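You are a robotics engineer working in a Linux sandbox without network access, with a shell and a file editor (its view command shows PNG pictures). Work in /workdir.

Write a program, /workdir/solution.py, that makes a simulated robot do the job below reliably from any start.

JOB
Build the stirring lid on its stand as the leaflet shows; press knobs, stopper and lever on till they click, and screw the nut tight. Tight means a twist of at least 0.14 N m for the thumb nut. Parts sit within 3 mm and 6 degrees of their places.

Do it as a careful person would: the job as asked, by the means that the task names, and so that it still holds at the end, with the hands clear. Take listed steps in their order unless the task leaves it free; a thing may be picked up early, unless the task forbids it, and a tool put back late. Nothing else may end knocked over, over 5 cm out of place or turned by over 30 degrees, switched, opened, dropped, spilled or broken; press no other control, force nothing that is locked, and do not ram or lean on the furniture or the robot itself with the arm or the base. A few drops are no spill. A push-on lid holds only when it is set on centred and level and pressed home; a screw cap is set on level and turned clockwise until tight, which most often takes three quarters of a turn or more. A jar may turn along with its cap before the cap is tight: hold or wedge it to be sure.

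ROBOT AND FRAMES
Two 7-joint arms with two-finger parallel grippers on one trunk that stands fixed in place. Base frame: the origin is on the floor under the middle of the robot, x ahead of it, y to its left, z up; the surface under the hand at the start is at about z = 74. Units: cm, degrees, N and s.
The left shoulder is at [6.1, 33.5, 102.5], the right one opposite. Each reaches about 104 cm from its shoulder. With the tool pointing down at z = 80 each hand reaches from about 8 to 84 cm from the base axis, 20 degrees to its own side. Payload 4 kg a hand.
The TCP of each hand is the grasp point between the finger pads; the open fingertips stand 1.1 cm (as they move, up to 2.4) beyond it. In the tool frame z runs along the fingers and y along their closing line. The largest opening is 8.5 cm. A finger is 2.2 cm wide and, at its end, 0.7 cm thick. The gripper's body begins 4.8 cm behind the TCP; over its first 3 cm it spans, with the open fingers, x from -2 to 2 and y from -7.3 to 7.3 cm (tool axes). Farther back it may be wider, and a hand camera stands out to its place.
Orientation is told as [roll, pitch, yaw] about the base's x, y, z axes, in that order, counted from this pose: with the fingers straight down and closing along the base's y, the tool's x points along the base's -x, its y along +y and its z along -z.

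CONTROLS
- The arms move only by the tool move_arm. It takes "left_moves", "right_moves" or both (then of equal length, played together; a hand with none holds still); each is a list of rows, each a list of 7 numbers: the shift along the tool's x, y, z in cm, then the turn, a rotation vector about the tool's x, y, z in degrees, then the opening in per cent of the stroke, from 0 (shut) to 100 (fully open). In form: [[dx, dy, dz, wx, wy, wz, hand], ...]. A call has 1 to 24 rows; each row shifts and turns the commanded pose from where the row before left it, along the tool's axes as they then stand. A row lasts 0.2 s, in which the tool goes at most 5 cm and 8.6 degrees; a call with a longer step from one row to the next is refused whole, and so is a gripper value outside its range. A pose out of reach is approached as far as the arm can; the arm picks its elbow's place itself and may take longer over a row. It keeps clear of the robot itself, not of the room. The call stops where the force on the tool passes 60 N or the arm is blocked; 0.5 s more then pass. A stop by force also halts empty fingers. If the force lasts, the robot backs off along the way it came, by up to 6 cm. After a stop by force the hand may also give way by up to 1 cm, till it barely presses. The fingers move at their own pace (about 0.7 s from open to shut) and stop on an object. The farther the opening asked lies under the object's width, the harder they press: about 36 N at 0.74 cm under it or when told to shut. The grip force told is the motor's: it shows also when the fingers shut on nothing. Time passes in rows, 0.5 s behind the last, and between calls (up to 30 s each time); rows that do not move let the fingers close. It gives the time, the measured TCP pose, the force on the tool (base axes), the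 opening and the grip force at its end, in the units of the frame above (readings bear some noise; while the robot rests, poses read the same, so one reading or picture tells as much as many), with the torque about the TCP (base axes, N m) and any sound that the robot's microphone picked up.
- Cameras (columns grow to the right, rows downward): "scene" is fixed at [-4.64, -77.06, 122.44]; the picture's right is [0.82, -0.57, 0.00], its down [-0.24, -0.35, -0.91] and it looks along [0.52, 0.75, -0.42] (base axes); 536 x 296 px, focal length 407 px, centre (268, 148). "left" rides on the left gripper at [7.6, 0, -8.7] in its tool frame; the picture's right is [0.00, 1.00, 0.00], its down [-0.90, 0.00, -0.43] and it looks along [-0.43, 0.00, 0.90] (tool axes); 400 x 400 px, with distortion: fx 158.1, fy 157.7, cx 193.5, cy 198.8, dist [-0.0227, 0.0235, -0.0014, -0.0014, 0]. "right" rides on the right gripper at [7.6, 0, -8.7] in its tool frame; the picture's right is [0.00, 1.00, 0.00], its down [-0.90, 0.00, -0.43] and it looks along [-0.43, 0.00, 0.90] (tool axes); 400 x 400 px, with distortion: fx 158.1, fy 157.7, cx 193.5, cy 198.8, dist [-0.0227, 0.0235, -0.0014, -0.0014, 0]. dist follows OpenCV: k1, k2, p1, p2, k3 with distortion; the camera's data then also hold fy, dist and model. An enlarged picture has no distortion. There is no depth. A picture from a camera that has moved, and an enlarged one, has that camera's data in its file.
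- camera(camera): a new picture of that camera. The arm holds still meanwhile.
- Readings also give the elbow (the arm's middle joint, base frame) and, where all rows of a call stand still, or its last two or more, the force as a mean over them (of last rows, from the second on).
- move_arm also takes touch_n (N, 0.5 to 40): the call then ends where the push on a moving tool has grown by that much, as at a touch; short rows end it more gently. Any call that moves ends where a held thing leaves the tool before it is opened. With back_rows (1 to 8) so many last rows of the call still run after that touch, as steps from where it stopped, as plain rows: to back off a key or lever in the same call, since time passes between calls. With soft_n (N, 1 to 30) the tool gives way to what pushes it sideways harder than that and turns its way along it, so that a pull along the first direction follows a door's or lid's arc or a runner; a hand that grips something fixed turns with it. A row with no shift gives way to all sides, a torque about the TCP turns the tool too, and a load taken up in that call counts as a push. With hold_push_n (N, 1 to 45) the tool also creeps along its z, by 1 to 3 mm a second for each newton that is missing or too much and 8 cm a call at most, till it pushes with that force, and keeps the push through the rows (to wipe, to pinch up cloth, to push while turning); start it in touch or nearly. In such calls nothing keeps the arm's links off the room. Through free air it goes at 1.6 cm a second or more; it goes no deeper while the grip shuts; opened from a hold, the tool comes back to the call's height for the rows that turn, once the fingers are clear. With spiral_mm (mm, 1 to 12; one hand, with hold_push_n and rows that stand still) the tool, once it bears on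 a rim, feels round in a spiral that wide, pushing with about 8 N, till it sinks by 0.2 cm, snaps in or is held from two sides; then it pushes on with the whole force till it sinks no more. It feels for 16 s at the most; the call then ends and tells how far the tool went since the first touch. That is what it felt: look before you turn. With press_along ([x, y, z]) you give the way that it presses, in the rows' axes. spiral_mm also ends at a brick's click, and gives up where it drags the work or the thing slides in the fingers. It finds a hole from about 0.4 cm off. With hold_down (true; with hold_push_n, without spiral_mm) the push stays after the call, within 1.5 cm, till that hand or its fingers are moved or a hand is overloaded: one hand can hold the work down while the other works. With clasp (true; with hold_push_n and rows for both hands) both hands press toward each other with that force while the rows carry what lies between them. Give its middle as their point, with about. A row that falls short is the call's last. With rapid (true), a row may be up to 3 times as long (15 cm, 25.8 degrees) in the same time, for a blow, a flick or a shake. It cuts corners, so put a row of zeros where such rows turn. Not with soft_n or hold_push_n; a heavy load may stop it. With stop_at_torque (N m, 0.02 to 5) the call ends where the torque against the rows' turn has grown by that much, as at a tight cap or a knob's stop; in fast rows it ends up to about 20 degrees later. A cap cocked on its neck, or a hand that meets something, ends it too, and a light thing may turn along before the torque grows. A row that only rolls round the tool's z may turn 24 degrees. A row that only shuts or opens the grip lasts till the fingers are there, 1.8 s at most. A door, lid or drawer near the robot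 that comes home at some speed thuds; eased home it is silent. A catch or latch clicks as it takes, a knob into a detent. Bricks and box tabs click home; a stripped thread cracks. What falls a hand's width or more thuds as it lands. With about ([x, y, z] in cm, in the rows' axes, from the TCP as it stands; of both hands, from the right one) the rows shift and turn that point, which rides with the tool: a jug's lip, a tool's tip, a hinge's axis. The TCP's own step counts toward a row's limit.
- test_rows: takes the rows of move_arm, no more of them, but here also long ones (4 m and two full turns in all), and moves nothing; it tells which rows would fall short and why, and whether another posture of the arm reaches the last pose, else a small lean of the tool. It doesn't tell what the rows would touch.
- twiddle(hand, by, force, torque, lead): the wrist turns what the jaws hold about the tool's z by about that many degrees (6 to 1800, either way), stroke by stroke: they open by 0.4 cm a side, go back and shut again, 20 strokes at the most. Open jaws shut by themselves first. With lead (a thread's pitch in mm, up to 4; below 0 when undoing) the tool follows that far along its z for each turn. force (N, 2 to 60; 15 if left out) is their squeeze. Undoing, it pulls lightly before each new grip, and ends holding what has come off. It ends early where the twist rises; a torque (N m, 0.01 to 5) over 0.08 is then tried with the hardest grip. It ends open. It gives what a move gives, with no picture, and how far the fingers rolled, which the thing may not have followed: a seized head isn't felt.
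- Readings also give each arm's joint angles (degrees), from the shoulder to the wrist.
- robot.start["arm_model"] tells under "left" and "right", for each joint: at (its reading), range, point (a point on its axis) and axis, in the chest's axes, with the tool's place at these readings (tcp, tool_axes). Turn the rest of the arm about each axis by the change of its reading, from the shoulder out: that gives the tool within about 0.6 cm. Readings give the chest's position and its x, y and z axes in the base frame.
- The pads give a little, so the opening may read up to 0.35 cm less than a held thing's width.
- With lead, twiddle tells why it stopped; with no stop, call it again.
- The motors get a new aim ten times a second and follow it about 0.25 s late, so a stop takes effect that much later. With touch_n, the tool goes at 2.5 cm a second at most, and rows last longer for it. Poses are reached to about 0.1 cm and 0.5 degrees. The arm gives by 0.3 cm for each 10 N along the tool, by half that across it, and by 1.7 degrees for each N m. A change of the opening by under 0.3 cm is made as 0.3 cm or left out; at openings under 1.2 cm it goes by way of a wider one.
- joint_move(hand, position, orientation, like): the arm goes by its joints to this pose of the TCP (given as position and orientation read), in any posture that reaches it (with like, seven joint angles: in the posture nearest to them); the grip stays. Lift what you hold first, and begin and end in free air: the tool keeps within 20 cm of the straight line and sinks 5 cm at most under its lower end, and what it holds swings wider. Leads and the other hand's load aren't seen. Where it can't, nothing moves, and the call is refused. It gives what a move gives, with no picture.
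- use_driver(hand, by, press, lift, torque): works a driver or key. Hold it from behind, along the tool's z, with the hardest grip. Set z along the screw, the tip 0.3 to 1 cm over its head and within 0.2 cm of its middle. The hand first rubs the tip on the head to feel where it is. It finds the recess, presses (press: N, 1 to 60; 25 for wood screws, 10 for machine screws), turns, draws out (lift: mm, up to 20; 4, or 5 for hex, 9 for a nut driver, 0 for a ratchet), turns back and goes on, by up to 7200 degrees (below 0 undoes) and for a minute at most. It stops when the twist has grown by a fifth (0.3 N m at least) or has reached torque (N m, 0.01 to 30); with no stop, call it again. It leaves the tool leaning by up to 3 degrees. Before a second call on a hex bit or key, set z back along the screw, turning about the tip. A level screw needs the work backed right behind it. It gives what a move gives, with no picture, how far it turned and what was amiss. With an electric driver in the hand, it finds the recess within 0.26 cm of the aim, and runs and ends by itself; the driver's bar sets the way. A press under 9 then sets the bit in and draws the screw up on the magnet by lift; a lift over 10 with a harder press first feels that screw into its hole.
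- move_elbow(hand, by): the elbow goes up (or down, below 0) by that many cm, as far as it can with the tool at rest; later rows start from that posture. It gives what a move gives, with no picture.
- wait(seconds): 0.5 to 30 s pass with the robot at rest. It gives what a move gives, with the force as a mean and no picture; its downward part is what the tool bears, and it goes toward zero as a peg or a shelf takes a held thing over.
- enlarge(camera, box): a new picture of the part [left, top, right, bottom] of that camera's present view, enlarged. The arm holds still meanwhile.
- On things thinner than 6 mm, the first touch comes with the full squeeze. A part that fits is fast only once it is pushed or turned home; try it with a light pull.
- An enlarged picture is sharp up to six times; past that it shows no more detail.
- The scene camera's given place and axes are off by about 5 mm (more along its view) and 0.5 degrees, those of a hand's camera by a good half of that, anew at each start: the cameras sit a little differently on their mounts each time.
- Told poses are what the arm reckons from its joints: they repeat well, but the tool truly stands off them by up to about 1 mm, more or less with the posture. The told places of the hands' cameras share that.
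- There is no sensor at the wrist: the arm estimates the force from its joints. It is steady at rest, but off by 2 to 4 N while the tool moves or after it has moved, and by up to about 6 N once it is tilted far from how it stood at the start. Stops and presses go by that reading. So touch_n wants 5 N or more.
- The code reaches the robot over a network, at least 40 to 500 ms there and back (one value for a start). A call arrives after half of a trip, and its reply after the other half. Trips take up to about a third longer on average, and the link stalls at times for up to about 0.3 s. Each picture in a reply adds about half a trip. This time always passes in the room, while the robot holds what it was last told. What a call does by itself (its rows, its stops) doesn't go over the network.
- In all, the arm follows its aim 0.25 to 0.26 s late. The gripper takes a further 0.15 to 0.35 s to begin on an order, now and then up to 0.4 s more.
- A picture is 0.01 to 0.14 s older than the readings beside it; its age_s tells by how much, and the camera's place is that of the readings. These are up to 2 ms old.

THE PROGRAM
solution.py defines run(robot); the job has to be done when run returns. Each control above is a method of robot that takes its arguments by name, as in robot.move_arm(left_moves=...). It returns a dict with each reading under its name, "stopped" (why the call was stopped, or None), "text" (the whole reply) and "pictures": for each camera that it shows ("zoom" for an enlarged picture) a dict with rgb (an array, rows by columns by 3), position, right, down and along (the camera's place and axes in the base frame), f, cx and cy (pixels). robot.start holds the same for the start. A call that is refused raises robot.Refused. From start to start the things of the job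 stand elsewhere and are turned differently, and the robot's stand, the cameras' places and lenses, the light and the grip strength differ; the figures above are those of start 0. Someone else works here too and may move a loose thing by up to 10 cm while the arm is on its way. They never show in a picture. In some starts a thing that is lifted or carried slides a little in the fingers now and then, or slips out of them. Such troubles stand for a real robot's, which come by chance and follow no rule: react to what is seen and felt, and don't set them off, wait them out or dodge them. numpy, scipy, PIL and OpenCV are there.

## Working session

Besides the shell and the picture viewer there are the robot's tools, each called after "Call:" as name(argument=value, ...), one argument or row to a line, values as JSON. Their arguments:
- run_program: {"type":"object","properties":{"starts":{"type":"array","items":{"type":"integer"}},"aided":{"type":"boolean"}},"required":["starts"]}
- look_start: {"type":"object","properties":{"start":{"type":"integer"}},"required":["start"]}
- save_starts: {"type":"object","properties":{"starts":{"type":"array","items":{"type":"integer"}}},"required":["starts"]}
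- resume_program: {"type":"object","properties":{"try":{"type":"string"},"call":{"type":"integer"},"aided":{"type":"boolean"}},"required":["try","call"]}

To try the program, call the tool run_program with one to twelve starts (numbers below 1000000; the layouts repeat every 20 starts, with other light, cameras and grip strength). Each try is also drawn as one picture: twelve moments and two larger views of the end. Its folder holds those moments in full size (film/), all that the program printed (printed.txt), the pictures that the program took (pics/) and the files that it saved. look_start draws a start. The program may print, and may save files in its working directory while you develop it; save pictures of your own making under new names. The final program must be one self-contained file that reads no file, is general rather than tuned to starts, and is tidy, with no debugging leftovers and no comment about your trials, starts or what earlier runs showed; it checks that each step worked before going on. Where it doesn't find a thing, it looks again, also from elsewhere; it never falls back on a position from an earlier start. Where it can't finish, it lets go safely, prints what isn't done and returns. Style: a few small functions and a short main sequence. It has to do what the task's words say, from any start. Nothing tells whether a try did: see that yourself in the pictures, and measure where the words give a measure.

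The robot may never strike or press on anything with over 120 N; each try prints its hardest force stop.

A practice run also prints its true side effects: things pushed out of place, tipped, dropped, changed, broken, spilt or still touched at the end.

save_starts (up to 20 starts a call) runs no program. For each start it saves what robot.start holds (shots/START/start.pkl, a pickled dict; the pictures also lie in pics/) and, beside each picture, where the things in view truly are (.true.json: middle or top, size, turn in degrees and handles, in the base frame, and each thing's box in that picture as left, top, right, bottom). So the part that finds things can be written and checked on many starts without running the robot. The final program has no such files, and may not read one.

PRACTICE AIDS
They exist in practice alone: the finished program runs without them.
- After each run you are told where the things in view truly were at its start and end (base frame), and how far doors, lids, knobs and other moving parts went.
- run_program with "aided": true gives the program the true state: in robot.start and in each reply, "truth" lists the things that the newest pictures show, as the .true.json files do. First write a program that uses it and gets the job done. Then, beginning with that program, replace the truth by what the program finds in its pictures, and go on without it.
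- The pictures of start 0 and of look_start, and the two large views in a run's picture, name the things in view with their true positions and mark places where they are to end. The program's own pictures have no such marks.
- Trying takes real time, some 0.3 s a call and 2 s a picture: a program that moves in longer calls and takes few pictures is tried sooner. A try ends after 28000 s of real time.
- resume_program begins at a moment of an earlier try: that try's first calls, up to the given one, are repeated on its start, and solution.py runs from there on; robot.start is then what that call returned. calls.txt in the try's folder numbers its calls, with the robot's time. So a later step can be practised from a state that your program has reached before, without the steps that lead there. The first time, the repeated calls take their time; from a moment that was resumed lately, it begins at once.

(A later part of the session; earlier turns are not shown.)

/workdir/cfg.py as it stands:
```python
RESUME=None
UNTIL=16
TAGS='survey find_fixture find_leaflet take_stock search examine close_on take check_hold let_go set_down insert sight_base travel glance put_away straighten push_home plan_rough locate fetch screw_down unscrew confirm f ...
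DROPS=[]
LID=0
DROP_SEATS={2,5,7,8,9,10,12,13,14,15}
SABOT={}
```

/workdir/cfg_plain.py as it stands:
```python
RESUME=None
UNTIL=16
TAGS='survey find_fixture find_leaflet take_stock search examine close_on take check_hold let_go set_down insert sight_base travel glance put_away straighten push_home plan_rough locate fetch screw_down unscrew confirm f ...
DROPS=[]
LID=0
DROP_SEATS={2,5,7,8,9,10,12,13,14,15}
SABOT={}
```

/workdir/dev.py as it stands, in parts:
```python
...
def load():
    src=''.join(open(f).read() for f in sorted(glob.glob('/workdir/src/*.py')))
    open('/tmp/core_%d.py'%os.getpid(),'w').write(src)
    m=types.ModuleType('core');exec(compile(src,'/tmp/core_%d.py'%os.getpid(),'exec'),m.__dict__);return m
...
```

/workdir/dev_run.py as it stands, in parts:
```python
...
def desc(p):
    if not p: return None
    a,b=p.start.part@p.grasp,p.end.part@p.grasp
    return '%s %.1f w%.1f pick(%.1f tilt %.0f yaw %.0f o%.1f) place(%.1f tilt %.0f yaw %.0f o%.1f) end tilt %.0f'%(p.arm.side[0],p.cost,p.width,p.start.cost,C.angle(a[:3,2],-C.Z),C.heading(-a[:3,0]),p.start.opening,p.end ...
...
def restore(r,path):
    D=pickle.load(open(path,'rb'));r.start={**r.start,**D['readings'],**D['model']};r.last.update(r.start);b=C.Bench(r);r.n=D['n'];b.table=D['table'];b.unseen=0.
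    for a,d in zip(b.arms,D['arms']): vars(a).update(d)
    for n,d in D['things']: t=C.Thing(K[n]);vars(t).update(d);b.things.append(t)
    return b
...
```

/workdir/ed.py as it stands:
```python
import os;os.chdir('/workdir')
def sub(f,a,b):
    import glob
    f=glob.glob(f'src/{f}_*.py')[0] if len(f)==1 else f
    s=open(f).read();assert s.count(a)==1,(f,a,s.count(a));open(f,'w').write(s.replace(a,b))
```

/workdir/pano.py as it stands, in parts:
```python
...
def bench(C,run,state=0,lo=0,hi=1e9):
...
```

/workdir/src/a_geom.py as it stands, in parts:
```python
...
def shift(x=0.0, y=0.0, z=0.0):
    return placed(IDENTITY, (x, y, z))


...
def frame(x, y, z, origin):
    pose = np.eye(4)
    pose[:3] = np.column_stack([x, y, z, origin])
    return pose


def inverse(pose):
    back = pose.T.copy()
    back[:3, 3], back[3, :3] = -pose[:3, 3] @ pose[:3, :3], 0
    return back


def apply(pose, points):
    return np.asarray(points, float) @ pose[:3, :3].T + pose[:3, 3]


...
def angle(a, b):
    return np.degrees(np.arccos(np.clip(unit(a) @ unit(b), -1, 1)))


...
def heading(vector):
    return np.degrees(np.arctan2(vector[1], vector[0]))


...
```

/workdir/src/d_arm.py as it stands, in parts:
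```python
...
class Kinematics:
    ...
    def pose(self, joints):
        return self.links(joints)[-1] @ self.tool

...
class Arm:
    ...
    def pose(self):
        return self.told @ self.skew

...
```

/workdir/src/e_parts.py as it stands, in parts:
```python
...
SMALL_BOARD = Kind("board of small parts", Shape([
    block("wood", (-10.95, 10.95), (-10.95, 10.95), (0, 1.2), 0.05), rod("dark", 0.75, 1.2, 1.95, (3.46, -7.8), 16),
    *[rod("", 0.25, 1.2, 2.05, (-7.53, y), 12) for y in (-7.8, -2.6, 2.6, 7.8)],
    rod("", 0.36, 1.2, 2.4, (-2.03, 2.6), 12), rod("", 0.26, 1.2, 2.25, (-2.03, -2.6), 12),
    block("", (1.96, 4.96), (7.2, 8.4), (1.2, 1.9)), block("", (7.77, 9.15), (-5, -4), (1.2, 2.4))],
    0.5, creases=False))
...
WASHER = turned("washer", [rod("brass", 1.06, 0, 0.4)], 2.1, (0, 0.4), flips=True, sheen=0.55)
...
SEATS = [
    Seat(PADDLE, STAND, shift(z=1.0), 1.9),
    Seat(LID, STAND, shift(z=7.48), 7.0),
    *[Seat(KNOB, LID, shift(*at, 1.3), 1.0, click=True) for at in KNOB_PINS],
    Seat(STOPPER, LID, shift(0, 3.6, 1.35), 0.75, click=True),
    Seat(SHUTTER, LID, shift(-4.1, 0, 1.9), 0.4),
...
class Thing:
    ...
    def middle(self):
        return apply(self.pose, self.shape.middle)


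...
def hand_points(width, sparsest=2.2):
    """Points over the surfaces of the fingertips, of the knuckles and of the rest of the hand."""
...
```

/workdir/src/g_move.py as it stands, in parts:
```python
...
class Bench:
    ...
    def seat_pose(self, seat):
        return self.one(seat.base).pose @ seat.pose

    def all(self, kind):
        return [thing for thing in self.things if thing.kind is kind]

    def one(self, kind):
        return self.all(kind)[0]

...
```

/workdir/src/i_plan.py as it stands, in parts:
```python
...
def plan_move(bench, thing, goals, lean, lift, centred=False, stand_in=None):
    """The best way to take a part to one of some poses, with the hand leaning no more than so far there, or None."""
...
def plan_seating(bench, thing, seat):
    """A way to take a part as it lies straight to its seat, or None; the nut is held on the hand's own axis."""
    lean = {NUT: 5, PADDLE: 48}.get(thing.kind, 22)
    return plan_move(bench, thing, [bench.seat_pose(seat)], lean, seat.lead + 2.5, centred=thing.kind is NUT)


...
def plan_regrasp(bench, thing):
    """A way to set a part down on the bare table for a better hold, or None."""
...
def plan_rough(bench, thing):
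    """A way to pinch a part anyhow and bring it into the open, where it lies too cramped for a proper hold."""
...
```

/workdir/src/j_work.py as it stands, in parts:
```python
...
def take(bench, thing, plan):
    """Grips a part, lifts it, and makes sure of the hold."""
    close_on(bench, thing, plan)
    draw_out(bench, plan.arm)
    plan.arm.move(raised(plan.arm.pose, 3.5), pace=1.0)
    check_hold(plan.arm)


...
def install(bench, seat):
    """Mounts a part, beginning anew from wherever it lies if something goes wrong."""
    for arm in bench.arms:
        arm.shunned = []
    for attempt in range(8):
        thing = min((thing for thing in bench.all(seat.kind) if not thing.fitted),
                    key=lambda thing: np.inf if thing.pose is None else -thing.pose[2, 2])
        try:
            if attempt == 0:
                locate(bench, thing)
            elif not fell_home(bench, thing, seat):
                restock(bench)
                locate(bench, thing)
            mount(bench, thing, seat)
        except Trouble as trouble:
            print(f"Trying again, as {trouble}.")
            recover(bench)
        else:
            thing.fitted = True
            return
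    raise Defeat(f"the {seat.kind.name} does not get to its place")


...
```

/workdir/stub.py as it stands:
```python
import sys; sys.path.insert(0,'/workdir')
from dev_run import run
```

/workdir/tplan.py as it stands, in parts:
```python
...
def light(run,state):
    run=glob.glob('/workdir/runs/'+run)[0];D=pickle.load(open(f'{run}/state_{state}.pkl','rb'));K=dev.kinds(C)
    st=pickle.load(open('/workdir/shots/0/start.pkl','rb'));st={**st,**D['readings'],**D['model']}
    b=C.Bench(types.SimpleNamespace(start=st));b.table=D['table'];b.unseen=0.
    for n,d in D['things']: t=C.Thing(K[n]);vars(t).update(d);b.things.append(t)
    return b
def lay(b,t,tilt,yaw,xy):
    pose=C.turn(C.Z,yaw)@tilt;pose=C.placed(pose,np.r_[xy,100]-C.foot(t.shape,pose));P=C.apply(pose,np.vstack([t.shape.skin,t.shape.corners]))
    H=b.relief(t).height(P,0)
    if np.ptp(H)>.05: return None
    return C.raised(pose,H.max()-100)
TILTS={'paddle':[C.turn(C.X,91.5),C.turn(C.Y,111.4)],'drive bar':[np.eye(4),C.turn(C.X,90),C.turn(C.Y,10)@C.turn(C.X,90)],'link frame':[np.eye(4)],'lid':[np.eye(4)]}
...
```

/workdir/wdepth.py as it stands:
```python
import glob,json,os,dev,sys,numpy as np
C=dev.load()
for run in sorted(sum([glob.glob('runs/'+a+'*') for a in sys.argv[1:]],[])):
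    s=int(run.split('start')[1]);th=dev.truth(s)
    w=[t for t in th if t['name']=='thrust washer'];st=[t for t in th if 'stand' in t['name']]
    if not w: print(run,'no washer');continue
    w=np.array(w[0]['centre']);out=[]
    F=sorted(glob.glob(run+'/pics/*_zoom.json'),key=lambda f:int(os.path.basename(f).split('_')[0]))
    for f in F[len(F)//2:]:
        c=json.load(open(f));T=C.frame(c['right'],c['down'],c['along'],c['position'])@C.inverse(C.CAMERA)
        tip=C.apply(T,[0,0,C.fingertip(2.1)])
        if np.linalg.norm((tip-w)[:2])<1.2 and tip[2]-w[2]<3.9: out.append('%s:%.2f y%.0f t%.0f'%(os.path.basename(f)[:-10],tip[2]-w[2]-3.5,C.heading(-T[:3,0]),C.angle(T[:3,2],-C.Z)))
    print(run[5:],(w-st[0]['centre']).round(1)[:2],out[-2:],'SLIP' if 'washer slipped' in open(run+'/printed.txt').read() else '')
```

```bash
cd /workdir && sed -i "s/(w-st\[0\]\['centre'\]).round(1)\[:2\]/w.round(1)/" wdepth.py && python wdepth.py 058 059 061
```

```text
058_start59 [ 47.4 -17.7  76.1] ['956:0.26 y-58 t0', '961:-0.25 y-58 t0'] 
058_start60 [ 47.4 -12.7  76.1] ['849:0.20 y-60 t1', '854:-0.25 y-60 t0'] 
058_start61 [52.4 -7.7 76.1] ['829:0.33 y-61 t0', '834:-0.21 y-60 t0'] 
058_start62 [52.4  2.3 76.1] ['935:0.36 y120 t0', '940:-0.11 y120 t0'] 
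058_start63 [ 47.4 -12.7  76.1] ['948:0.35 y-46 t0', '953:-0.16 y-46 t0'] 
058_start64 [ 47.4 -12.7  76.1] ['941:0.27 y-61 t0', '946:-0.21 y-61 t0'] 
058_start65 [42.4 -7.7 76.1] ['956:0.26 y-61 t0', '962:-0.37 y-61 t0'] 
058_start66 [ 47.4 -12.7  76.1] ['827:0.35 y-47 t0', '833:-0.17 y-47 t0'] 
058_start67 [ 47.4 -12.7  76.1] ['857:0.30 y-60 t0', '862:-0.20 y-60 t0'] 
058_start68 [ 47.4 -12.7  76.1] ['937:0.35 y-61 t0', '942:-0.15 y-60 t0'] 
059_start69 [47.4 -2.7 76.1] [] 
059_start70 [47.4 -7.7 76.1] ['1133:0.08 y24 t0', '1139:-0.37 y24 t0'] SLIP
059_start71 [52.4 -7.7 76.1] ['838:0.19 y120 t0', '843:-0.27 y121 t0'] 
059_start72 [42.4 -7.7 76.1] [] SLIP
059_start73 [52.4 -2.7 76.1] ['866:0.29 y-50 t0', '871:-0.21 y-50 t0'] 
059_start74 [42.4 -7.7 76.1] ['1052:0.28 y-57 t0', '1057:-0.17 y-56 t0'] 
059_start75 [ 47.4 -12.7  76.1] ['1077:0.25 y121 t0', '1082:-0.22 y121 t0'] 
059_start76 [42.4 -7.7 76.1] ['1069:0.30 y-58 t0', '1074:-0.17 y-58 t0'] 
059_start77 [42.4 -7.7 76.1] ['886:0.37 y-50 t0', '892:-0.14 y-50 t0'] 
059_start78 [52.4 -7.7 76.1] ['865:0.36 y-60 t0', '870:-0.26 y-60 t0'] 
061_start89 [47.4 -2.7 76.1] ['960:0.31 y121 t0', '966:-0.67 y121 t0'] 
061_start90 [47.4 -7.7 76.1] ['950:0.23 y-61 t0', '956:-0.38 y-60 t0'] 
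061_start91 [52.4 -7.7 76.1] ['845:0.26 y123 t0', '851:-0.39 y123 t0'] 
061_start92 [42.4 -7.7 76.1] ['855:0.31 y-50 t0', '861:-0.46 y-50 t0'] 
061_start93 [52.4 -2.7 76.1] ['856:-0.54 y-61 t0'] SLIP
061_start94 [42.4 -7.7 76.1] ['1083:0.30 y122 t0', '1089:-0.33 y122 t0'] 
061_start95 [ 47.4 -12.7  76.1] ['1028:0.39 y-47 t0', '1034:-0.45 y-46 t0'] 
061_start96 [42.4 -7.7 76.1] ['978:0.32 y119 t0', '984:-0.34 y119 t0'] 
061_start97 [42.4 -7.7 76.1] ['961:0.25 y-49 t0', '967:-0.26 y-49 t0'] 
061_start98 [52.4 -7.7 76.1] ['750:0.30 y-60 t0', '757:-0.55 y-60 t0'] 
```

```bash
cd /workdir && ls runs/0[4-6]*/state_13.pkl; ls *.py | tr '\n' ' '; grep -n "def fingertip" -A6 src/*.py
```

```text
runs/043_start40/state_13.pkl
runs/043_start43/state_13.pkl
runs/047_start39/state_13.pkl
runs/047_start44/state_13.pkl
runs/051_start55/state_13.pkl
runs/051_start56/state_13.pkl
runs/051_start57/state_13.pkl
runs/052_start47/state_13.pkl
runs/052_start58/state_13.pkl
bhold.py bhold2.py bhold3.py bsurvey.py cal.py cfg.py cfg_plain.py cmap.py col.py col2.py collect.py collect2.py conf.py dev.py dev_run.py e1.py ed.py ev.py hole.py hole2.py hole3.py hstat.py lib0.py lidm.py meas.py mkpanos.py near.py pano.py pics.py probe.py pv.py sabot.py show.py solution.py stats.py stitch.py stub.py t1.py t10.py t11.py t12.py t13.py t14.py t15.py t16.py t17.py t18.py t19.py t2.py t20.py t21.py t22.py t23.py t24.py t3.py t4.py t5.py t6.py t7.py t8.py t9.py tex.py tilts.py tpark.py tplan.py truths.py wdepth.py wrist.py wz.py src/b_shape.py:121:def fingertip(width):
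src/b_shape.py-122-    """How far the fingertips stand beyond the TCP at an opening."""
src/b_shape.py-123-    return np.sqrt(5.715 ** 2 - (width / 2 - 0.55) ** 2) - 3.266
src/b_shape.py-124-
src/b_shape.py-125-
src/b_shape.py-126-@functools.cache
src/b_shape.py-127-def fingers(width):
--
src/h_survey.py:67:def fingertip_views(bench, arm):
src/h_survey.py-68-    """Pictures of those fingertips that stand out against the bare table."""
src/h_survey.py-69-    eye, found = (arm.pose @ CAMERA)[:3, 3], []
src/h_survey.py-70-    for tip in apply(arm.pose, [(1, 4.5 * side, 0) for side in PAIR]):
src/h_survey.py-71-        behind = eye + (tip - eye) * (bench.table - eye[2]) / (tip[2] - eye[2])
src/h_survey.py-72-        ahead, aside, _ = behind - bench.one(STAND).pose[:3, 3]
src/h_survey.py-73-        if -21 < ahead < 8 and abs(aside) > 13:
```

```bash
cd /workdir && cat tplan.py | head -30; cat > tw.py <<'E'
import sys,glob,time,types,numpy as np,dev_run as D
C=D.C
class R:
    def __init__(s): s.start={};s.last={}
for path in sorted(glob.glob('runs/0[45]*/state_13.pkl')):
    if '047' in path: continue
    r=R();b=D.restore(r,path);t=b.one(C.WASHER);seat=C.SEATS[13]
    print(path[5:16],(t.middle-b.one(C.STAND).pose[:3,3]).round(1),'board yaw %.0f'%C.heading(b.one(C.SMALL_BOARD).pose[:3,0]),C.apply(C.inverse(b.one(C.SMALL_BOARD).pose),t.middle))
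    for lean in eval(sys.argv[1]):
        t0=time.time();p=C.plan_move(b,t,[b.seat_pose(seat)],lean,seat.lead+2.5)
        tool=p.start.part@p.grasp;low=C.apply(tool,C.hand_points(2.1)[0])[:,2].min()-t.pose[2,3]
        print('  ',lean,D.desc(p),'low %.2f'%low,'%.1fs'%(time.time()-t0))
E
python tw.py "(22,50)"
```

```text
"""offline: can every part be taken from any fallen pose? tplan.py run kinds [n] [where]"""
import dev,pano,sys,numpy as np,time,pickle,glob,types
C=dev.load();np.set_printoptions(precision=1,suppress=True)
def light(run,state):
    run=glob.glob('/workdir/runs/'+run)[0];D=pickle.load(open(f'{run}/state_{state}.pkl','rb'));K=dev.kinds(C)
    st=pickle.load(open('/workdir/shots/0/start.pkl','rb'));st={**st,**D['readings'],**D['model']}
    b=C.Bench(types.SimpleNamespace(start=st));b.table=D['table'];b.unseen=0.
    for n,d in D['things']: t=C.Thing(K[n]);vars(t).update(d);b.things.append(t)
    return b
def lay(b,t,tilt,yaw,xy):
    pose=C.turn(C.Z,yaw)@tilt;pose=C.placed(pose,np.r_[xy,100]-C.foot(t.shape,pose));P=C.apply(pose,np.vstack([t.shape.skin,t.shape.corners]))
    H=b.relief(t).height(P,0)
    if np.ptp(H)>.05: return None
    return C.raised(pose,H.max()-100)
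TILTS={'paddle':[C.turn(C.X,91.5),C.turn(C.Y,111.4)],'drive bar':[np.eye(4),C.turn(C.X,90),C.turn(C.Y,10)@C.turn(C.X,90)],'link frame':[np.eye(4)],'lid':[np.eye(4)]}
if __name__=='__main__':
  rng=np.random.default_rng(0);runs=[r[14:] for r in sorted(glob.glob('/workdir/runs/'+sys.argv[1]+'*'))];where=sys.argv[4] if len(sys.argv)>4 else 'table'
  for i in map(int,sys.argv[2].split(',')):
    seat=C.SEATS[i];k=seat.kind;tilts=TILTS.get(k.name,k.rests+k.leans*(k is C.LEVER))
    for j,tilt in enumerate(tilts):
        res=[];t0=time.time()
        while len(res)<int(sys.argv[3]):
            b=light(rng.choice(runs),i);t=next(t for t in b.all(k) if not t.fitted);s=b.one(C.STAND).pose[:2,3]
            xy=s+(rng.uniform([-22,-38],[8,38]) if where=='table' else rng.uniform(-5,5,2));yaw=rng.uniform(0,360)
            t.pose=lay(b,t,tilt,yaw,xy)
            if t.pose is None or (t.middle[2]>b.table+4)!=(where=='lid'): continue
            out=''
            for _ in range(6):
                if C.plan_seating(b,t,seat): out+='S';break
                p=C.plan_regrasp(b,t)
043_start40 [ -0.6 -16.7   2.1] board yaw 0 [3.52 7.81 2.1 ]
   22 l 4.0 w2.1 pick(3.0 tilt 0 yaw 75 o3.3) place(0.0 tilt 0 yaw 90 o3.3) end tilt 180 low 0.06 2.4s
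   50 l 7.5 w2.1 pick(6.8 tilt 15 yaw 15 o2.7) place(0.4 tilt 15 yaw 30 o3.3) end tilt 180 low -0.43 1.7s
043_start43 [ -0.5 -16.6   2.1] board yaw -0 [3.49 7.8  2.1 ]
   22 l 4.2 w2.1 pick(3.0 tilt 0 yaw -125 o3.3) place(0.2 tilt 0 yaw -89 o3.3) end tilt 180 low 0.06 2.3s
   50 l 7.8 w2.1 pick(6.8 tilt 15 yaw -170 o2.7) place(0.5 tilt 15 yaw -179 o3.3) end tilt 180 low -0.49 2.1s
051_start55 [ -0.5 -16.7   2.1] board yaw 0 [3.53 7.81 2.1 ]
   22 l 4.0 w2.1 pick(3.0 tilt 0 yaw -111 o3.3) place(0.0 tilt 0 yaw -90 o3.3) end tilt 0 low 0.06 2.9s
   50 l 1.2 w2.1 pick(0.3 tilt 15 yaw -156 o3.3) place(0.4 tilt 15 yaw -105 o3.3) end tilt 0 low -0.30 2.5s
051_start56 [ -0.5 -16.6   2.1] board yaw 0 [3.55 7.8  2.1 ]
   22 l 4.0 w2.1 pick(3.0 tilt 0 yaw 76 o3.3) place(0.0 tilt 0 yaw 89 o3.3) end tilt 180 low 0.06 2.1s
   50 l 7.3 w2.1 pick(6.3 tilt 15 yaw 16 o3.3) place(1.0 tilt 15 yaw -1 o2.7) end tilt 180 low -0.57 1.4s
051_start57 [ -0.5 -16.7   2.1] board yaw -0 [3.53 7.81 2.1 ]
   22 l 4.0 w2.1 pick(3.0 tilt 0 yaw -106 o3.3) place(0.0 tilt 0 yaw -90 o3.3) end tilt 180 low 0.06 2.1s
   50 l 7.3 w2.1 pick(6.3 tilt 15 yaw -166 o3.3) place(1.0 tilt 15 yaw -180 o2.7) end tilt 180 low -0.57 1.3s
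052_start47 [ -0.6 -16.7   2.1] board yaw 0 [3.54 7.83 2.1 ]
   22 l 4.0 w2.1 pick(3.0 tilt 0 yaw -118 o3.3) place(0.0 tilt 0 yaw -90 o3.3) end tilt 180 low 0.06 1.5s
   50 l 9.0 w2.1 pick(7.8 tilt 15 yaw -163 o2.7) place(1.0 tilt 15 yaw -180 o2.7) end tilt 0 low -0.53 1.0s
052_start58 [ -0.5 -16.7   2.1] board yaw 0 [3.52 7.81 2.1 ]
   22 l 4.1 w2.1 pick(3.0 tilt 0 yaw 74 o3.3) place(0.1 tilt 0 yaw 179 o3.3) end tilt 180 low 0.06 2.1s
   50 l 7.1 w2.1 pick(6.3 tilt 15 yaw 14 o3.3) place(0.4 tilt 15 yaw 74 o3.3) end tilt 180 low -0.37 1.3s
```

```bash
cd /workdir && cat > tl.py <<'E'
"""offline: which parts that lie on the lid can be taken, with and without the link"""
import tplan,sys,numpy as np,time
C=tplan.C;rng=np.random.default_rng(int(sys.argv[3]) if len(sys.argv)>3 else 0)
def can(b,t,seat):
    if C.plan_seating(b,t,seat): return 'S'
    if C.plan_regrasp(b,t): return 'R'
    try: C.plan_rough(b,t);return 'r'
    except C.Trouble: return '-'
for i in map(int,sys.argv[1].split(',')):
    seat=C.SEATS[i];k=seat.kind
    for tilt in tplan.TILTS.get(k.name,k.rests)[:2]:
        out=[];t0=time.time()
        while len(out)<int(sys.argv[2]):
            b=tplan.light(rng.choice(['052_start58','051_start56']),i);t=next(t for t in b.all(k) if not t.fitted);s=b.one(C.STAND).pose[:2,3]
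            link=b.one(C.LINK);lp=link.pose
            if i>12: link.pose=None
            d=rng.uniform(-5,5,2);t.pose=tplan.lay(b,t,tilt,rng.uniform(0,360),s+d)
            if t.pose is None or t.middle[2]<b.table+4: continue
            a=can(b,t,seat);link.pose=lp
            out.append('%s%s(%.0f,%.0f)'%(can(b,t,seat) if i>12 else '',a,*d))
        print(k.name,'tilt %.0f'%C.angle(tilt[:3,2],C.Z),*out,'%.0fs'%(time.time()-t0),flush=True)
E
(timeout 280 python tl.py 13,15 10 > /tmp/a.txt &  timeout 280 python tl.py 14,10,11,6 8 > /tmp/b.txt; wait); cat /tmp/a.txt /tmp/b.txt
```

```text
drive bar tilt 0 -r(-2,-1) rS(-1,-3) -r(-2,-1) -S(-3,-1) -r(1,-3) -r(2,-2) -S(-1,-2) -S(-2,-2) 150s
```

```bash
cd /workdir && python - <<'E'
s=open('tl.py').read()
s=s.replace("        print(k.name,'tilt","            print(k.name,out[-1],file=sys.stderr,flush=True)\n        print(k.name,'tilt")
open('tl.py','w').write(s)
E
(timeout 560 python tl.py 13 8 > /tmp/a.txt 2>/tmp/a.err &  timeout 560 python tl.py 15,11,10 5 > /tmp/b.txt 2>/tmp/b.err; wait); cat /tmp/a.txt /tmp/b.txt; tail -n 8 /tmp/a.err /tmp/b.err | tr '\n' ' '
```

```text
washer tilt 0 -S(-2,-1) --(-3,1) -S(1,-2) -S(-2,-1) --(-2,-2) --(-3,0) --(-2,-3) -S(-4,-0) 340s
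thumb nut tilt 0 -R(-3,1) --(-3,0) -R(-4,-0) --(2,-2) -R(-4,-1) 166s
thumb nut tilt 90 -R(-4,-0) -r(-3,1) -r(-4,1) --(2,-2) --(2,-3) 217s
long spring tilt 0 -(-2,-3) -(2,-2) S(-0,-3) S(-2,-1) r(2,1) 62s
long spring tilt 90 r(-2,-3) r(1,-3) r(-1,-2) -(-1,-3) r(2,-3) 113s
==> /tmp/a.err <== washer --(-2,-2) washer --(-3,0) washer --(-2,-3) washer -S(-4,-0) washer RR(-4,-1) washer --(2,-2) washer -R(1,-3) washer --(3,-2)  ==> /tmp/b.err <== long spring S(-0,-3) long spring S(-2,-1) long spring r(2,1) long spring r(-2,-3) long spring r(1,-3) long spring r(-1,-2) long spring -(-1,-3) long spring r(2,-3) 
```

```bash
cd /workdir && for d in runs/0[3-6]*; do f=$d/calls.log; if [ -f $f ]; then grep -q "DROP\|SABOT" $f && continue; grep -h "TROUBLE.*\(slipped\|swung\)" $f | sed "s|.*TROUBLE|${d:5}|"; else grep -h "slipped\|swung" $d/printed.txt | sed "s|Trying again, as|${d:5}|"; fi; done | cut -c1-90; ls -d runs/0[3-6]* | wc -l
```

```text
030_start33 the paddle slipped in the fingers.
030_start35 the seal slipped in the fingers.
030_start36 the lever slipped out of the fingers.
040_start33 insert the paddle slipped in the fingers
041_start40 the link frame slipped in the fingers.
043_start40 take the seal slipped in the fingers
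049_start47 the lever slipped in the fingers.
049_start47 the lever slipped in the fingers.
049_start51 the stopper slipped in the fingers.
051_start58 check_hold the lever has swung round in the fingers
053_start58 check_hold the lever has swung round in the fingers
059_start70 the washer slipped in the fingers.
059_start72 the washer slipped in the fingers.
059_start75 the lever has swung round in the fingers.
061_start90 the stopper slipped in the fingers.
061_start93 the washer slipped in the fingers.
061_start95 the seal slipped in the fingers.
061_start97 the seal slipped in the fingers.
85
```

```bash
cd /workdir && grep -n -B14 "TROUBLE take the seal" runs/043_start40/calls.log | cut -c1-190; cat > sl.py <<'E'
"""sl.py RUN: where the hand was round the long pauses with panoramas (recoveries)"""
import glob,json,os,dev,sys,numpy as np
C=dev.load();run=glob.glob('runs/'+sys.argv[1]+'*')[0]
calls=[l.split() for l in open(run+'/calls.txt')]
F=sorted(glob.glob(run+'/pics/*_zoom.json'),key=lambda f:int(os.path.basename(f).split('_')[0]));it=iter(F);P=[]
for c in calls:
    if c[3]=='enlarge': P.append((int(c[0]),float(c[1]),next(it)))
last=0
for i in range(len(P)-5):
    if P[i+5][0]-P[i][0]==5 and P[i][0]>150 and P[i][0]-last>120:
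        last=P[i][0];print('panorama at call',P[i][0],'pic',os.path.basename(P[i][2]))
        for n,t,f in P[i-4:i]:
            c=json.load(open(f));T=C.frame(c['right'],c['down'],c['along'],c['position'])@C.inverse(C.CAMERA);print('   ',n,t,os.path.basename(f),T[:3,3].round(1))
        print('    then',*[c[3][:4]+'@'+c[1] for c in calls[P[i-1][0]:P[i][0]]])
E
for s in 90 95 97; do python sl.py 061_start$s; done
```

```text
858-644 examine move_arm r=(2,[-0.03,0.08,0.01,0.42,-0.31,-0.56],35.3) -> [34.92,-16.55,82.31] [-0.4,-0.3,135.3] [0.6,-1.3,0.3] 3.0 
859-645 examine enlarge camera=right box=[84,149,150,215] 0.6s
860-   recognise seal 0.97 [ 41.84 -12.62  75.59] t0.0 y1.9 ERR [-0.06  0.08 -0.01] true t0 y-90
861-   plan_move r 0.9 w1.9 pick(0.0 tilt 0 yaw 167 o3.1) place(0.2 tilt 0 yaw 135 o3.1) end tilt 180
862-646 close_on move_arm r=(1,[0.0,0.0,0.0,0.0,0.0,0.0],36.5) -> [34.91,-16.55,82.31] [-0.4,-0.3,135.3] [0.6,-1.3,0.2] 3.0 
863-647 travel joint_move hand=right -> [41.86,-12.63,81.79] [-0.1,-0.2,166.8] [0.3,-2.1,-0.4] 3.0 
864-648 travel move_arm r=(2,[-0.03,-0.01,-0.03,0.22,0.18,-0.49],36.5) -> [41.78,-12.59,81.85] [-0.2,-0.1,167.2] [0.2,-1.8,-0.6] 3.0 
865-649 glance enlarge camera=right box=[158,169,224,235] 0.6s
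866-   refit seal 0.97 [ 41.8  -12.61  75.59] t180.0 y-14.4 moved [-0.03  0.01 -0.  ] ERR [-0.1   0.09 -0.01] true t0 y-90
867-650 close_on move_arm r=(2,[0.03,0.02,1.53,0.12,0.09,-0.09],36.5) -> [41.83,-12.63,80.33] [-0.3,0.5,167.7] [1.6,-0.4,-0.2] 3.0 
868-651 close_on move_arm r=(12,[-0.04,0.0,2.51,0.02,-0.51,0.41],36.5) touch_n=6.0 -> [41.87,-12.67,77.79] [-0.6,-0.4,166.9] [1.2,-0.5,1.0] 3.0 
869-   lower -0.03
870-652 close_on move_arm r=(1,[0.0,0.0,0.0,0.0,0.0,0.0],18.8) -> [41.87,-12.66,77.82] [-0.6,-0.4,166.9] [1.2,-0.5,1.7] 1.55 
871-653 take move_arm r=(5,[-0.02,-0.04,-3.5,0.0,0.0,0.0],18.8) -> [41.9,-12.62,78.47] [-0.7,-0.3,166.9] [2.0,-1.4,0.7] 1.65 stopped in row 1 (right hand): the held thing left the tool; the 
872:   TROUBLE take the seal slipped in the fingers
panorama at call 563 pic 615_zoom.json
    546 917.2 597_zoom.json [40.1 20.2 82. ]
    549 920.9 600_zoom.json [32.1 12.8 82.3]
    551 922.6 602_zoom.json [39.2  3.3 81.9]
    554 931.7 606_zoom.json [34.1  9.  81.4]
    then move@932.8 move@935.9 move@937.1 move@938.6 move@940.0 join@942.4 join@944.4 move@945.4 enla@945.6
panorama at call 798 pic 857_zoom.json
    765 1181.3 823_zoom.json [ 27.  -12.3  81.7]
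    774 1212.2 832_zoom.json [31.  -9.3 80.9]
    779 1218.8 838_zoom.json [31.  -9.2 80.3]
    785 1236.0 844_zoom.json [33.6  2.9 79.4]
    then move@1237.1 move@1239.1 move@1240.7 move@1241.9 move@1245.3 move@1246.4 move@1248.2 move@1249.4 join@1255.1 join@1260.9 join@1266.6 move@1267.6 enla@1267.6
panorama at call 159 pic 190_zoom.json
    151 290.3 181_zoom.json [ 40.5  40.9 105.2]
    152 291.0 182_zoom.json [ 40.5  40.9 105.2]
    153 291.7 183_zoom.json [ 40.5  40.9 105.2]
    154 292.4 184_zoom.json [ 40.5  40.9 105.2]
    then move@295.4 join@297.9 join@300.3 move@301.6 enla@302.1
panorama at call 738 pic 799_zoom.json
    716 1410.9 776_zoom.json [37.9 -7.8 84.5]
    718 1413.5 778_zoom.json [ 32.1 -14.2  82.6]
    721 1419.8 782_zoom.json [ 42.7 -19.   82.2]
    724 1425.9 785_zoom.json [36.9 -7.8 81.8]
    then move@1427.6 move@1430.8 move@1432.3 move@1433.3 move@1434.8 move@1436.5 join@1439.0 join@1441.6 move@1443.0 join@1448.6 join@1454.2 join@1459.8 move@1461.2 enla@1461.6
```

```bash
cd /workdir && cp -r src bak/src_061b && python - <<'E'
from ed import sub
sub('e','PADDLE_HOLDER = (7.7, -4.97)\n','PADDLE_HOLDER = (7.7, -4.97)\nLEVER_REST = (8.46, -4.5, 2.4)\n')
sub('i','''        cost = 2 * (1 - covered) + 1.5 * np.clip(0.7 - deepest, 0, None) + 0.4 * abs(aside) + 0.05 * beyond
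''','''        shallow = np.clip((1.1 if kind is WASHER else 0.7) - deepest, 0, None)
        cost = 2 * (1 - covered) + 1.5 * shallow + 0.4 * abs(aside) + 0.05 * beyond
''')
sub('i','''def plan_rough(''','''def plan_perch(bench, thing):
    """A way to set the thin washer on the lever's empty rest, where the fingers can reach well past it, or None."""
    goals = [board.pose @ shift(*LEVER_REST) for board in bench.all(SMALL_BOARD)]
    wanted = thing.kind is WASHER and goals and np.linalg.norm(thing.middle - goals[0][:3, 3]) > 0.6
    return plan_move(bench, thing, goals, 22, 3.0) if wanted else None


def plan_rough(''')
sub('j','''    """Takes a part so that it can go straight down on its seat, standing it up on the table first if need be."""
    for _ in range(6):
        plan = plan_seating(bench, thing, seat)
        if plan:
            take(bench, thing, plan)
            return plan
        plan = plan_regrasp(bench, thing) or plan_rough(bench, thing)
        take(bench, thing, plan)
''','''    """Takes a part so that it can go straight down on its seat, setting it down for a better hold if need be."""
    for regrips in range(6):
        perch = regrips < 2 and plan_perch(bench, thing)
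        direct = not perch and plan_seating(bench, thing, seat)
        plan = perch or direct or plan_regrasp(bench, thing) or plan_rough(bench, thing)
        take(bench, thing, plan)
        if direct:
            return plan
''')
sub('j','"""Sets the part in hand on the table as planned."""','"""Sets the part in hand down as planned."""')
E
cat > tw.py <<'E'
import sys,glob,time,types,numpy as np,dev_run as D
C=D.C
class R:
    def __init__(s): s.start={};s.last={}
def show(tag,p,t,t0):
    if not p: return print(tag,None)
    tool=p.start.part@p.grasp;low=C.apply(tool,C.hand_points(2.1)[0])[:,2].min()-t.pose[2,3]
    print('  ',tag,D.desc(p),'low %.2f'%low,'%.1fs'%(time.time()-t0))
for path in sorted(glob.glob('runs/0[45]*/state_13.pkl')):
    if '047' in path: continue
    r=R();b=D.restore(r,path);t=b.one(C.WASHER);seat=C.SEATS[13];print(path[5:16],b.one(C.STAND).pose[:2,3])
    t0=time.time();p=C.plan_perch(b,t);show('perch',p,t,t0)
    t.pose=b.one(C.SMALL_BOARD).pose@C.shift(*C.LEVER_REST)@C.shift(*np.random.uniform(-.15,.15,2))
    t0=time.time();print(C.plan_perch(b,t),end='');show('seat',C.plan_seating(b,t,seat),t,t0)
E
python tw.py; grep -n "^[0-9]* .*" runs/052_start58/calls.log | head -0; grep "STATE 13\|STATE 16" runs/05[12]*/calls.log runs/043*/calls.log
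```

```text
043_start40 [47.92  4.09]
   perch r 4.7 w2.1 pick(3.1 tilt 0 yaw -60 o3.3) place(0.0 tilt 0 yaw -15 o3.3) end tilt 180 low 0.06 1.9s
None   seat r 0.8 w2.1 pick(0.2 tilt 0 yaw -15 o3.3) place(0.2 tilt 0 yaw 15 o3.3) end tilt 0 low -0.50 1.0s
043_start43 [47.86  3.99]
   perch r 4.7 w2.1 pick(3.1 tilt 0 yaw -50 o3.3) place(0.0 tilt 0 yaw -45 o3.3) end tilt 180 low 0.06 2.0s
None   seat r 0.8 w2.1 pick(0.2 tilt 0 yaw -45 o3.3) place(0.2 tilt 0 yaw -14 o3.3) end tilt 180 low -0.50 0.9s
051_start55 [47.86  3.96]
   perch r 4.7 w2.1 pick(3.1 tilt 0 yaw 84 o3.3) place(0.1 tilt 0 yaw 60 o3.3) end tilt 180 low 0.06 2.2s
None   seat r 0.9 w2.1 pick(0.2 tilt 0 yaw 60 o3.3) place(0.3 tilt 0 yaw 165 o3.3) end tilt 180 low -0.50 1.1s
051_start56 [42.85  8.94]
   perch l 4.7 w2.1 pick(3.0 tilt 0 yaw 76 o3.3) place(0.1 tilt 0 yaw 75 o3.3) end tilt 180 low 0.06 1.8s
None   seat l 0.8 w2.1 pick(0.2 tilt 0 yaw 75 o3.3) place(0.2 tilt 0 yaw 164 o3.3) end tilt 180 low -0.50 1.0s
051_start57 [43.02  9.02]
   perch l 4.7 w2.1 pick(3.0 tilt 0 yaw -106 o3.3) place(0.1 tilt 0 yaw -105 o3.3) end tilt 180 low 0.06 1.7s
None   seat l 0.8 w2.1 pick(0.2 tilt 0 yaw -105 o3.3) place(0.2 tilt 0 yaw -165 o3.3) end tilt 180 low -0.50 1.0s
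052_start47 [47.99  4.02]
   perch r 4.7 w2.1 pick(3.1 tilt 0 yaw -58 o3.3) place(0.0 tilt 0 yaw -15 o3.3) end tilt 180 low 0.06 1.7s
None   seat r 0.8 w2.1 pick(0.2 tilt 0 yaw -15 o3.3) place(0.2 tilt 0 yaw 15 o3.3) end tilt 0 low -0.50 1.0s
052_start58 [52.92  9.09]
   perch r 4.7 w2.1 pick(3.1 tilt 0 yaw -136 o3.3) place(0.0 tilt 0 yaw 165 o3.3) end tilt 0 low 0.06 1.9s
None   seat r 0.8 w2.1 pick(0.2 tilt 0 yaw 165 o3.3) place(0.2 tilt 0 yaw 179 o3.3) end tilt 180 low -0.50 1.2s
runs/051_start55/calls.log:STATE 13 call 976 cpu 127
runs/051_start55/calls.log:STATE 16 call 1161 cpu 146
runs/051_start56/calls.log:STATE 13 call 1020 cpu 123
runs/051_start56/calls.log:STATE 16 call 1154 cpu 137
runs/051_start57/calls.log:STATE 13 call 840 cpu 106
runs/051_start57/calls.log:STATE 16 call 1094 cpu 191
runs/052_start47/calls.log:STATE 13 call 785 cpu 106
runs/052_start47/calls.log:STATE 16 call 987 cpu 224
runs/052_start58/calls.log:STATE 13 call 673 cpu 74
runs/052_start58/calls.log:STATE 16 call 868 cpu 132
runs/043_start40/calls.log:STATE 13 call 824 cpu 118
runs/043_start40/calls.log:STATE 16 call 944 cpu 137
runs/043_start43/calls.log:STATE 13 call 875 cpu 116
runs/043_start43/calls.log:STATE 16 call 1031 cpu 141
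```

```bash
cd /workdir && cp cfg_plain.py cfg.py && sed -i "s/draw_out reseat'/draw_out reseat plan_perch'/" cfg.py cfg_plain.py && cp stub.py solution.py
```

```text
(no output)
```

Call:
run_program(
  starts=[93,97,72,70],
  aided=true,
)

```text
start 93: the program ran to its end; ended at 1637 s after 1048 calls; force stops 0; side effects: none; picture: runs/062_start93/film.png
truly, at the start (base frame, cm): stirring paddle middle [52.8, 34.6, 81.9], turned -96.0 degrees; pouring lid middle [39.6, 36.1, 76.6], turned -176.0 degrees; spout shutter middle [52.4, -7.9, 76.4], turned -90.0 degrees; short spring middle [42.9, -14.2, 75.8], turned -121.0 degrees; link frame middle [53.9, 45.3, 76.3], turned -96.0 degrees; shaft seal middle [37.1, -7.1, 75.0], turned -91.0 degrees; long spring middle [54.2, -12.3, 76.1], turned 89.0 degrees; thrust washer middle [52.4, -2.7, 76.1], turned -90.0 degrees; drive bar middle [57.4, -5.0, 75.7], turned -90.0 degrees; clamp knob middle [36.7, 1.2, 75.0], turned 137.0 degrees; clamp knob middle [43.4, -10.0, 75.9], turned -60.0 degrees; clamp knob middle [50.1, -13.4, 75.9], turned 20.0 degrees; clamp knob middle [47.3, -0.1, 75.9], turned -29.0 degrees; vent stopper middle [50.3, -22.6, 74.6], turned -114.0 degrees; thumb lever middle [57.4, -16.0, 76.7], turned -90.0 degrees; thumb nut middle [36.8, -20.9, 75.4], turned -107.0 degrees
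truly, at the end (base frame, cm): stirring paddle middle [52.9, 14.0, 81.8], turned -89.0 degrees; pouring lid middle [53.0, 11.3, 82.9], turned -90.0 degrees; spout shutter middle [53.0, 18.1, 84.5], turned -90.0 degrees; short spring middle [52.9, 4.7, 84.0], turned -82.0 degrees; link frame middle [53.0, 13.7, 85.4], turned -90.0 degrees; shaft seal middle [53.0, 14.0, 84.0], turned -50.0 degrees; long spring middle [53.0, 14.0, 85.3], turned 132.0 degrees; thrust washer middle [53.0, 14.0, 86.4], turned -11.0 degrees; drive bar middle [53.0, 14.0, 87.1], turned -90.0 degrees; clamp knob middle [56.8, 11.0, 83.8], turned -96.0 degrees; clamp knob middle [56.8, 17.0, 83.8], turned -88.0 degrees; clamp knob middle [49.2, 17.0, 83.8], turned 177.0 degrees; clamp knob middle [49.2, 11.0, 83.8], turned -176.0 degrees; vent stopper middle [56.6, 14.0, 83.9], turned 14.0 degrees; thumb lever middle [53.0, 6.9, 84.3], turned -90.0 degrees; thumb nut middle [52.9, 14.0, 88.5], turned 45.0 degrees
Trying again, as the lever has swung round in the fingers.
Trying again, as the thumb nut is not where it was.

start 97: the program ran to its end; ended at 2360 s after 1137 calls; force stops 0; side effects: none; picture: runs/062_start97/film.png
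truly, at the start (base frame, cm): stirring paddle middle [46.4, 25.7, 81.9], turned -90.0 degrees; pouring lid middle [35.9, 29.7, 76.6], turned 81.0 degrees; spout shutter middle [42.4, -12.9, 76.4], turned -90.0 degrees; short spring middle [41.6, -22.0, 75.8], turned -163.0 degrees; link frame middle [46.5, 36.5, 76.3], turned -90.0 degrees; shaft seal middle [36.9, -7.7, 75.6], turned -90.0 degrees; long spring middle [40.4, -17.9, 76.1], turned -175.0 degrees; thrust washer middle [42.4, -7.7, 76.1], turned -90.0 degrees; drive bar middle [47.4, -10.0, 75.7], turned -90.0 degrees; clamp knob middle [26.3, -8.9, 75.0], turned -149.0 degrees; clamp knob middle [34.0, -14.2, 75.9], turned 177.0 degrees; clamp knob middle [44.2, -16.8, 75.9], turned -77.0 degrees; clamp knob middle [31.2, -30.4, 74.7], turned 178.0 degrees; vent stopper middle [32.7, -7.8, 75.8], turned -80.0 degrees; thumb lever middle [47.4, -21.0, 76.7], turned -90.0 degrees; thumb nut middle [23.9, -11.1, 74.8], turned -130.0 degrees
truly, at the end (base frame, cm): stirring paddle middle [42.9, 9.0, 81.7], turned -89.0 degrees; pouring lid middle [42.9, 6.4, 82.9], turned -90.0 degrees; spout shutter middle [42.8, 13.1, 84.6], turned -89.0 degrees; short spring middle [43.0, -0.1, 84.0], turned -88.0 degrees; link frame middle [42.8, 8.8, 85.4], turned -89.0 degrees; shaft seal middle [42.9, 9.0, 84.0], turned -157.0 degrees; long spring middle [42.8, 9.0, 85.3], turned -150.0 degrees; thrust washer middle [42.9, 9.0, 86.4], turned -24.0 degrees; drive bar middle [42.9, 9.0, 87.1], turned -87.0 degrees; clamp knob middle [39.1, 6.0, 83.8], turned -60.0 degrees; clamp knob middle [46.7, 6.0, 83.8], turned 129.0 degrees; clamp knob middle [46.6, 12.0, 83.8], turned -179.0 degrees; clamp knob middle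 [39.0, 12.0, 83.8], turned 142.0 degrees; vent stopper middle [46.5, 9.0, 83.9], turned 10.0 degrees; thumb lever middle [42.9, 1.9, 84.3], turned -89.0 degrees; thumb nut middle [42.9, 9.0, 88.5], turned 87.0 degrees
Trying again, as the seal was not gripped as planned.

start 72: the program ran to its end; ended at 1924 s after 958 calls; force stops 0; side effects: none; picture: runs/062_start72/film.png
truly, at the start (base frame, cm): stirring paddle middle [46.0, 28.4, 81.9], turned -88.0 degrees; pouring lid middle [31.5, 32.9, 76.6], turned -62.0 degrees; spout shutter middle [42.4, -12.9, 76.4], turned -90.0 degrees; short spring middle [42.6, -18.5, 75.8], turned -134.0 degrees; link frame middle [45.5, 39.2, 76.3], turned -88.0 degrees; shaft seal middle [32.0, -3.8, 74.9], turned -166.0 degrees; long spring middle [36.9, -12.9, 76.1], turned -90.0 degrees; thrust washer middle [42.4, -7.7, 76.1], turned -90.0 degrees; drive bar middle [47.4, -10.0, 75.7], turned -90.0 degrees; clamp knob middle [31.4, -7.7, 76.2], turned -90.0 degrees; clamp knob middle [31.4, -12.9, 76.2], turned -90.0 degrees; clamp knob middle [33.9, -15.8, 75.9], turned -55.0 degrees; clamp knob middle [43.6, -25.0, 75.9], turned 122.0 degrees; vent stopper middle [29.0, -17.9, 75.8], turned -78.0 degrees; thumb lever middle [47.4, -21.0, 76.7], turned -90.0 degrees; thumb nut middle [30.5, -25.5, 76.0], turned 31.0 degrees
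truly, at the end (base frame, cm): stirring paddle middle [42.9, 8.9, 81.8], turned -90.0 degrees; pouring lid middle [42.9, 6.2, 82.9], turned -90.0 degrees; spout shutter middle [42.9, 13.0, 84.5], turned -90.0 degrees; short spring middle [42.8, -0.3, 84.0], turned -133.0 degrees; link frame middle [42.9, 8.6, 85.4], turned -90.0 degrees; shaft seal middle [42.9, 8.9, 84.0], turned -82.0 degrees; long spring middle [43.0, 8.9, 85.3], turned -70.0 degrees; thrust washer middle [42.9, 8.9, 86.4], turned -29.0 degrees; drive bar middle [42.9, 8.9, 87.1], turned -91.0 degrees; clamp knob middle [46.7, 5.9, 83.8], turned -51.0 degrees; clamp knob middle [46.7, 11.9, 83.8], turned -127.0 degrees; clamp knob middle [39.1, 5.9, 83.8], turned 69.0 degrees; clamp knob middle [39.1, 11.9, 83.8], turned 112.0 degrees; vent stopper middle [46.5, 8.9, 83.9], turned 17.0 degrees; thumb lever middle [42.9, 1.8, 84.3], turned -91.0 degrees; thumb nut middle [42.9, 8.9, 88.5], turned 16.0 degrees
Trying again, as the drive bar is not where it was.

start 70: the program ran to its end; ended at 1820 s after 1104 calls; force stops 0; side effects: none; picture: runs/062_start70/film.png
truly, at the start (base frame, cm): stirring paddle middle [50.7, 26.5, 81.9], turned -85.0 degrees; pouring lid middle [36.0, 34.6, 76.6], turned 69.0 degrees; spout shutter middle [47.4, -12.9, 76.4], turned -90.0 degrees; short spring middle [45.7, -20.5, 75.8], turned -60.0 degrees; link frame middle [49.8, 37.3, 76.3], turned -85.0 degrees; shaft seal middle [37.4, -6.0, 75.6], turned -145.0 degrees; long spring middle [42.3, -15.3, 76.1], turned -14.0 degrees; thrust washer middle [47.4, -7.7, 76.1], turned -90.0 degrees; drive bar middle [52.4, -10.0, 75.7], turned -90.0 degrees; clamp knob middle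 [29.1, -12.8, 74.7], turned 106.0 degrees; clamp knob middle [42.0, -19.5, 75.9], turned 23.0 degrees; clamp knob middle [36.4, -18.1, 76.2], turned -90.0 degrees; clamp knob middle [31.0, -15.2, 74.7], turned 164.0 degrees; vent stopper middle [33.2, -21.5, 75.8], turned -136.0 degrees; thumb lever middle [52.4, -21.0, 76.7], turned -90.0 degrees; thumb nut middle [43.3, -24.8, 76.0], turned 32.0 degrees
truly, at the end (base frame, cm): stirring paddle middle [47.9, 9.0, 81.8], turned -89.0 degrees; pouring lid middle [48.0, 6.3, 82.9], turned -90.0 degrees; spout shutter middle [47.9, 13.0, 84.5], turned -90.0 degrees; short spring middle [48.0, -0.2, 84.0], turned 27.0 degrees; link frame middle [47.9, 8.7, 85.4], turned -90.0 degrees; shaft seal middle [48.0, 8.9, 84.0], turned -160.0 degrees; long spring middle [47.9, 8.9, 85.3], turned 90.0 degrees; thrust washer middle [47.9, 8.9, 86.4], turned -5.0 degrees; drive bar middle [47.9, 8.9, 87.1], turned -90.0 degrees; clamp knob middle [44.2, 11.9, 83.8], turned -43.0 degrees; clamp knob middle [44.2, 5.9, 83.8], turned 16.0 degrees; clamp knob middle [51.8, 5.9, 83.8], turned -35.0 degrees; clamp knob middle [51.8, 11.9, 83.8], turned -23.0 degrees; vent stopper middle [51.6, 8.9, 83.9], turned -168.0 degrees; thumb lever middle [47.9, 1.8, 84.3], turned -92.0 degrees; thumb nut middle [48.0, 8.9, 88.5], turned 35.0 degrees
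Trying again, as the lid slipped in the fingers.
Trying again, as the lever slipped in the fingers.
```

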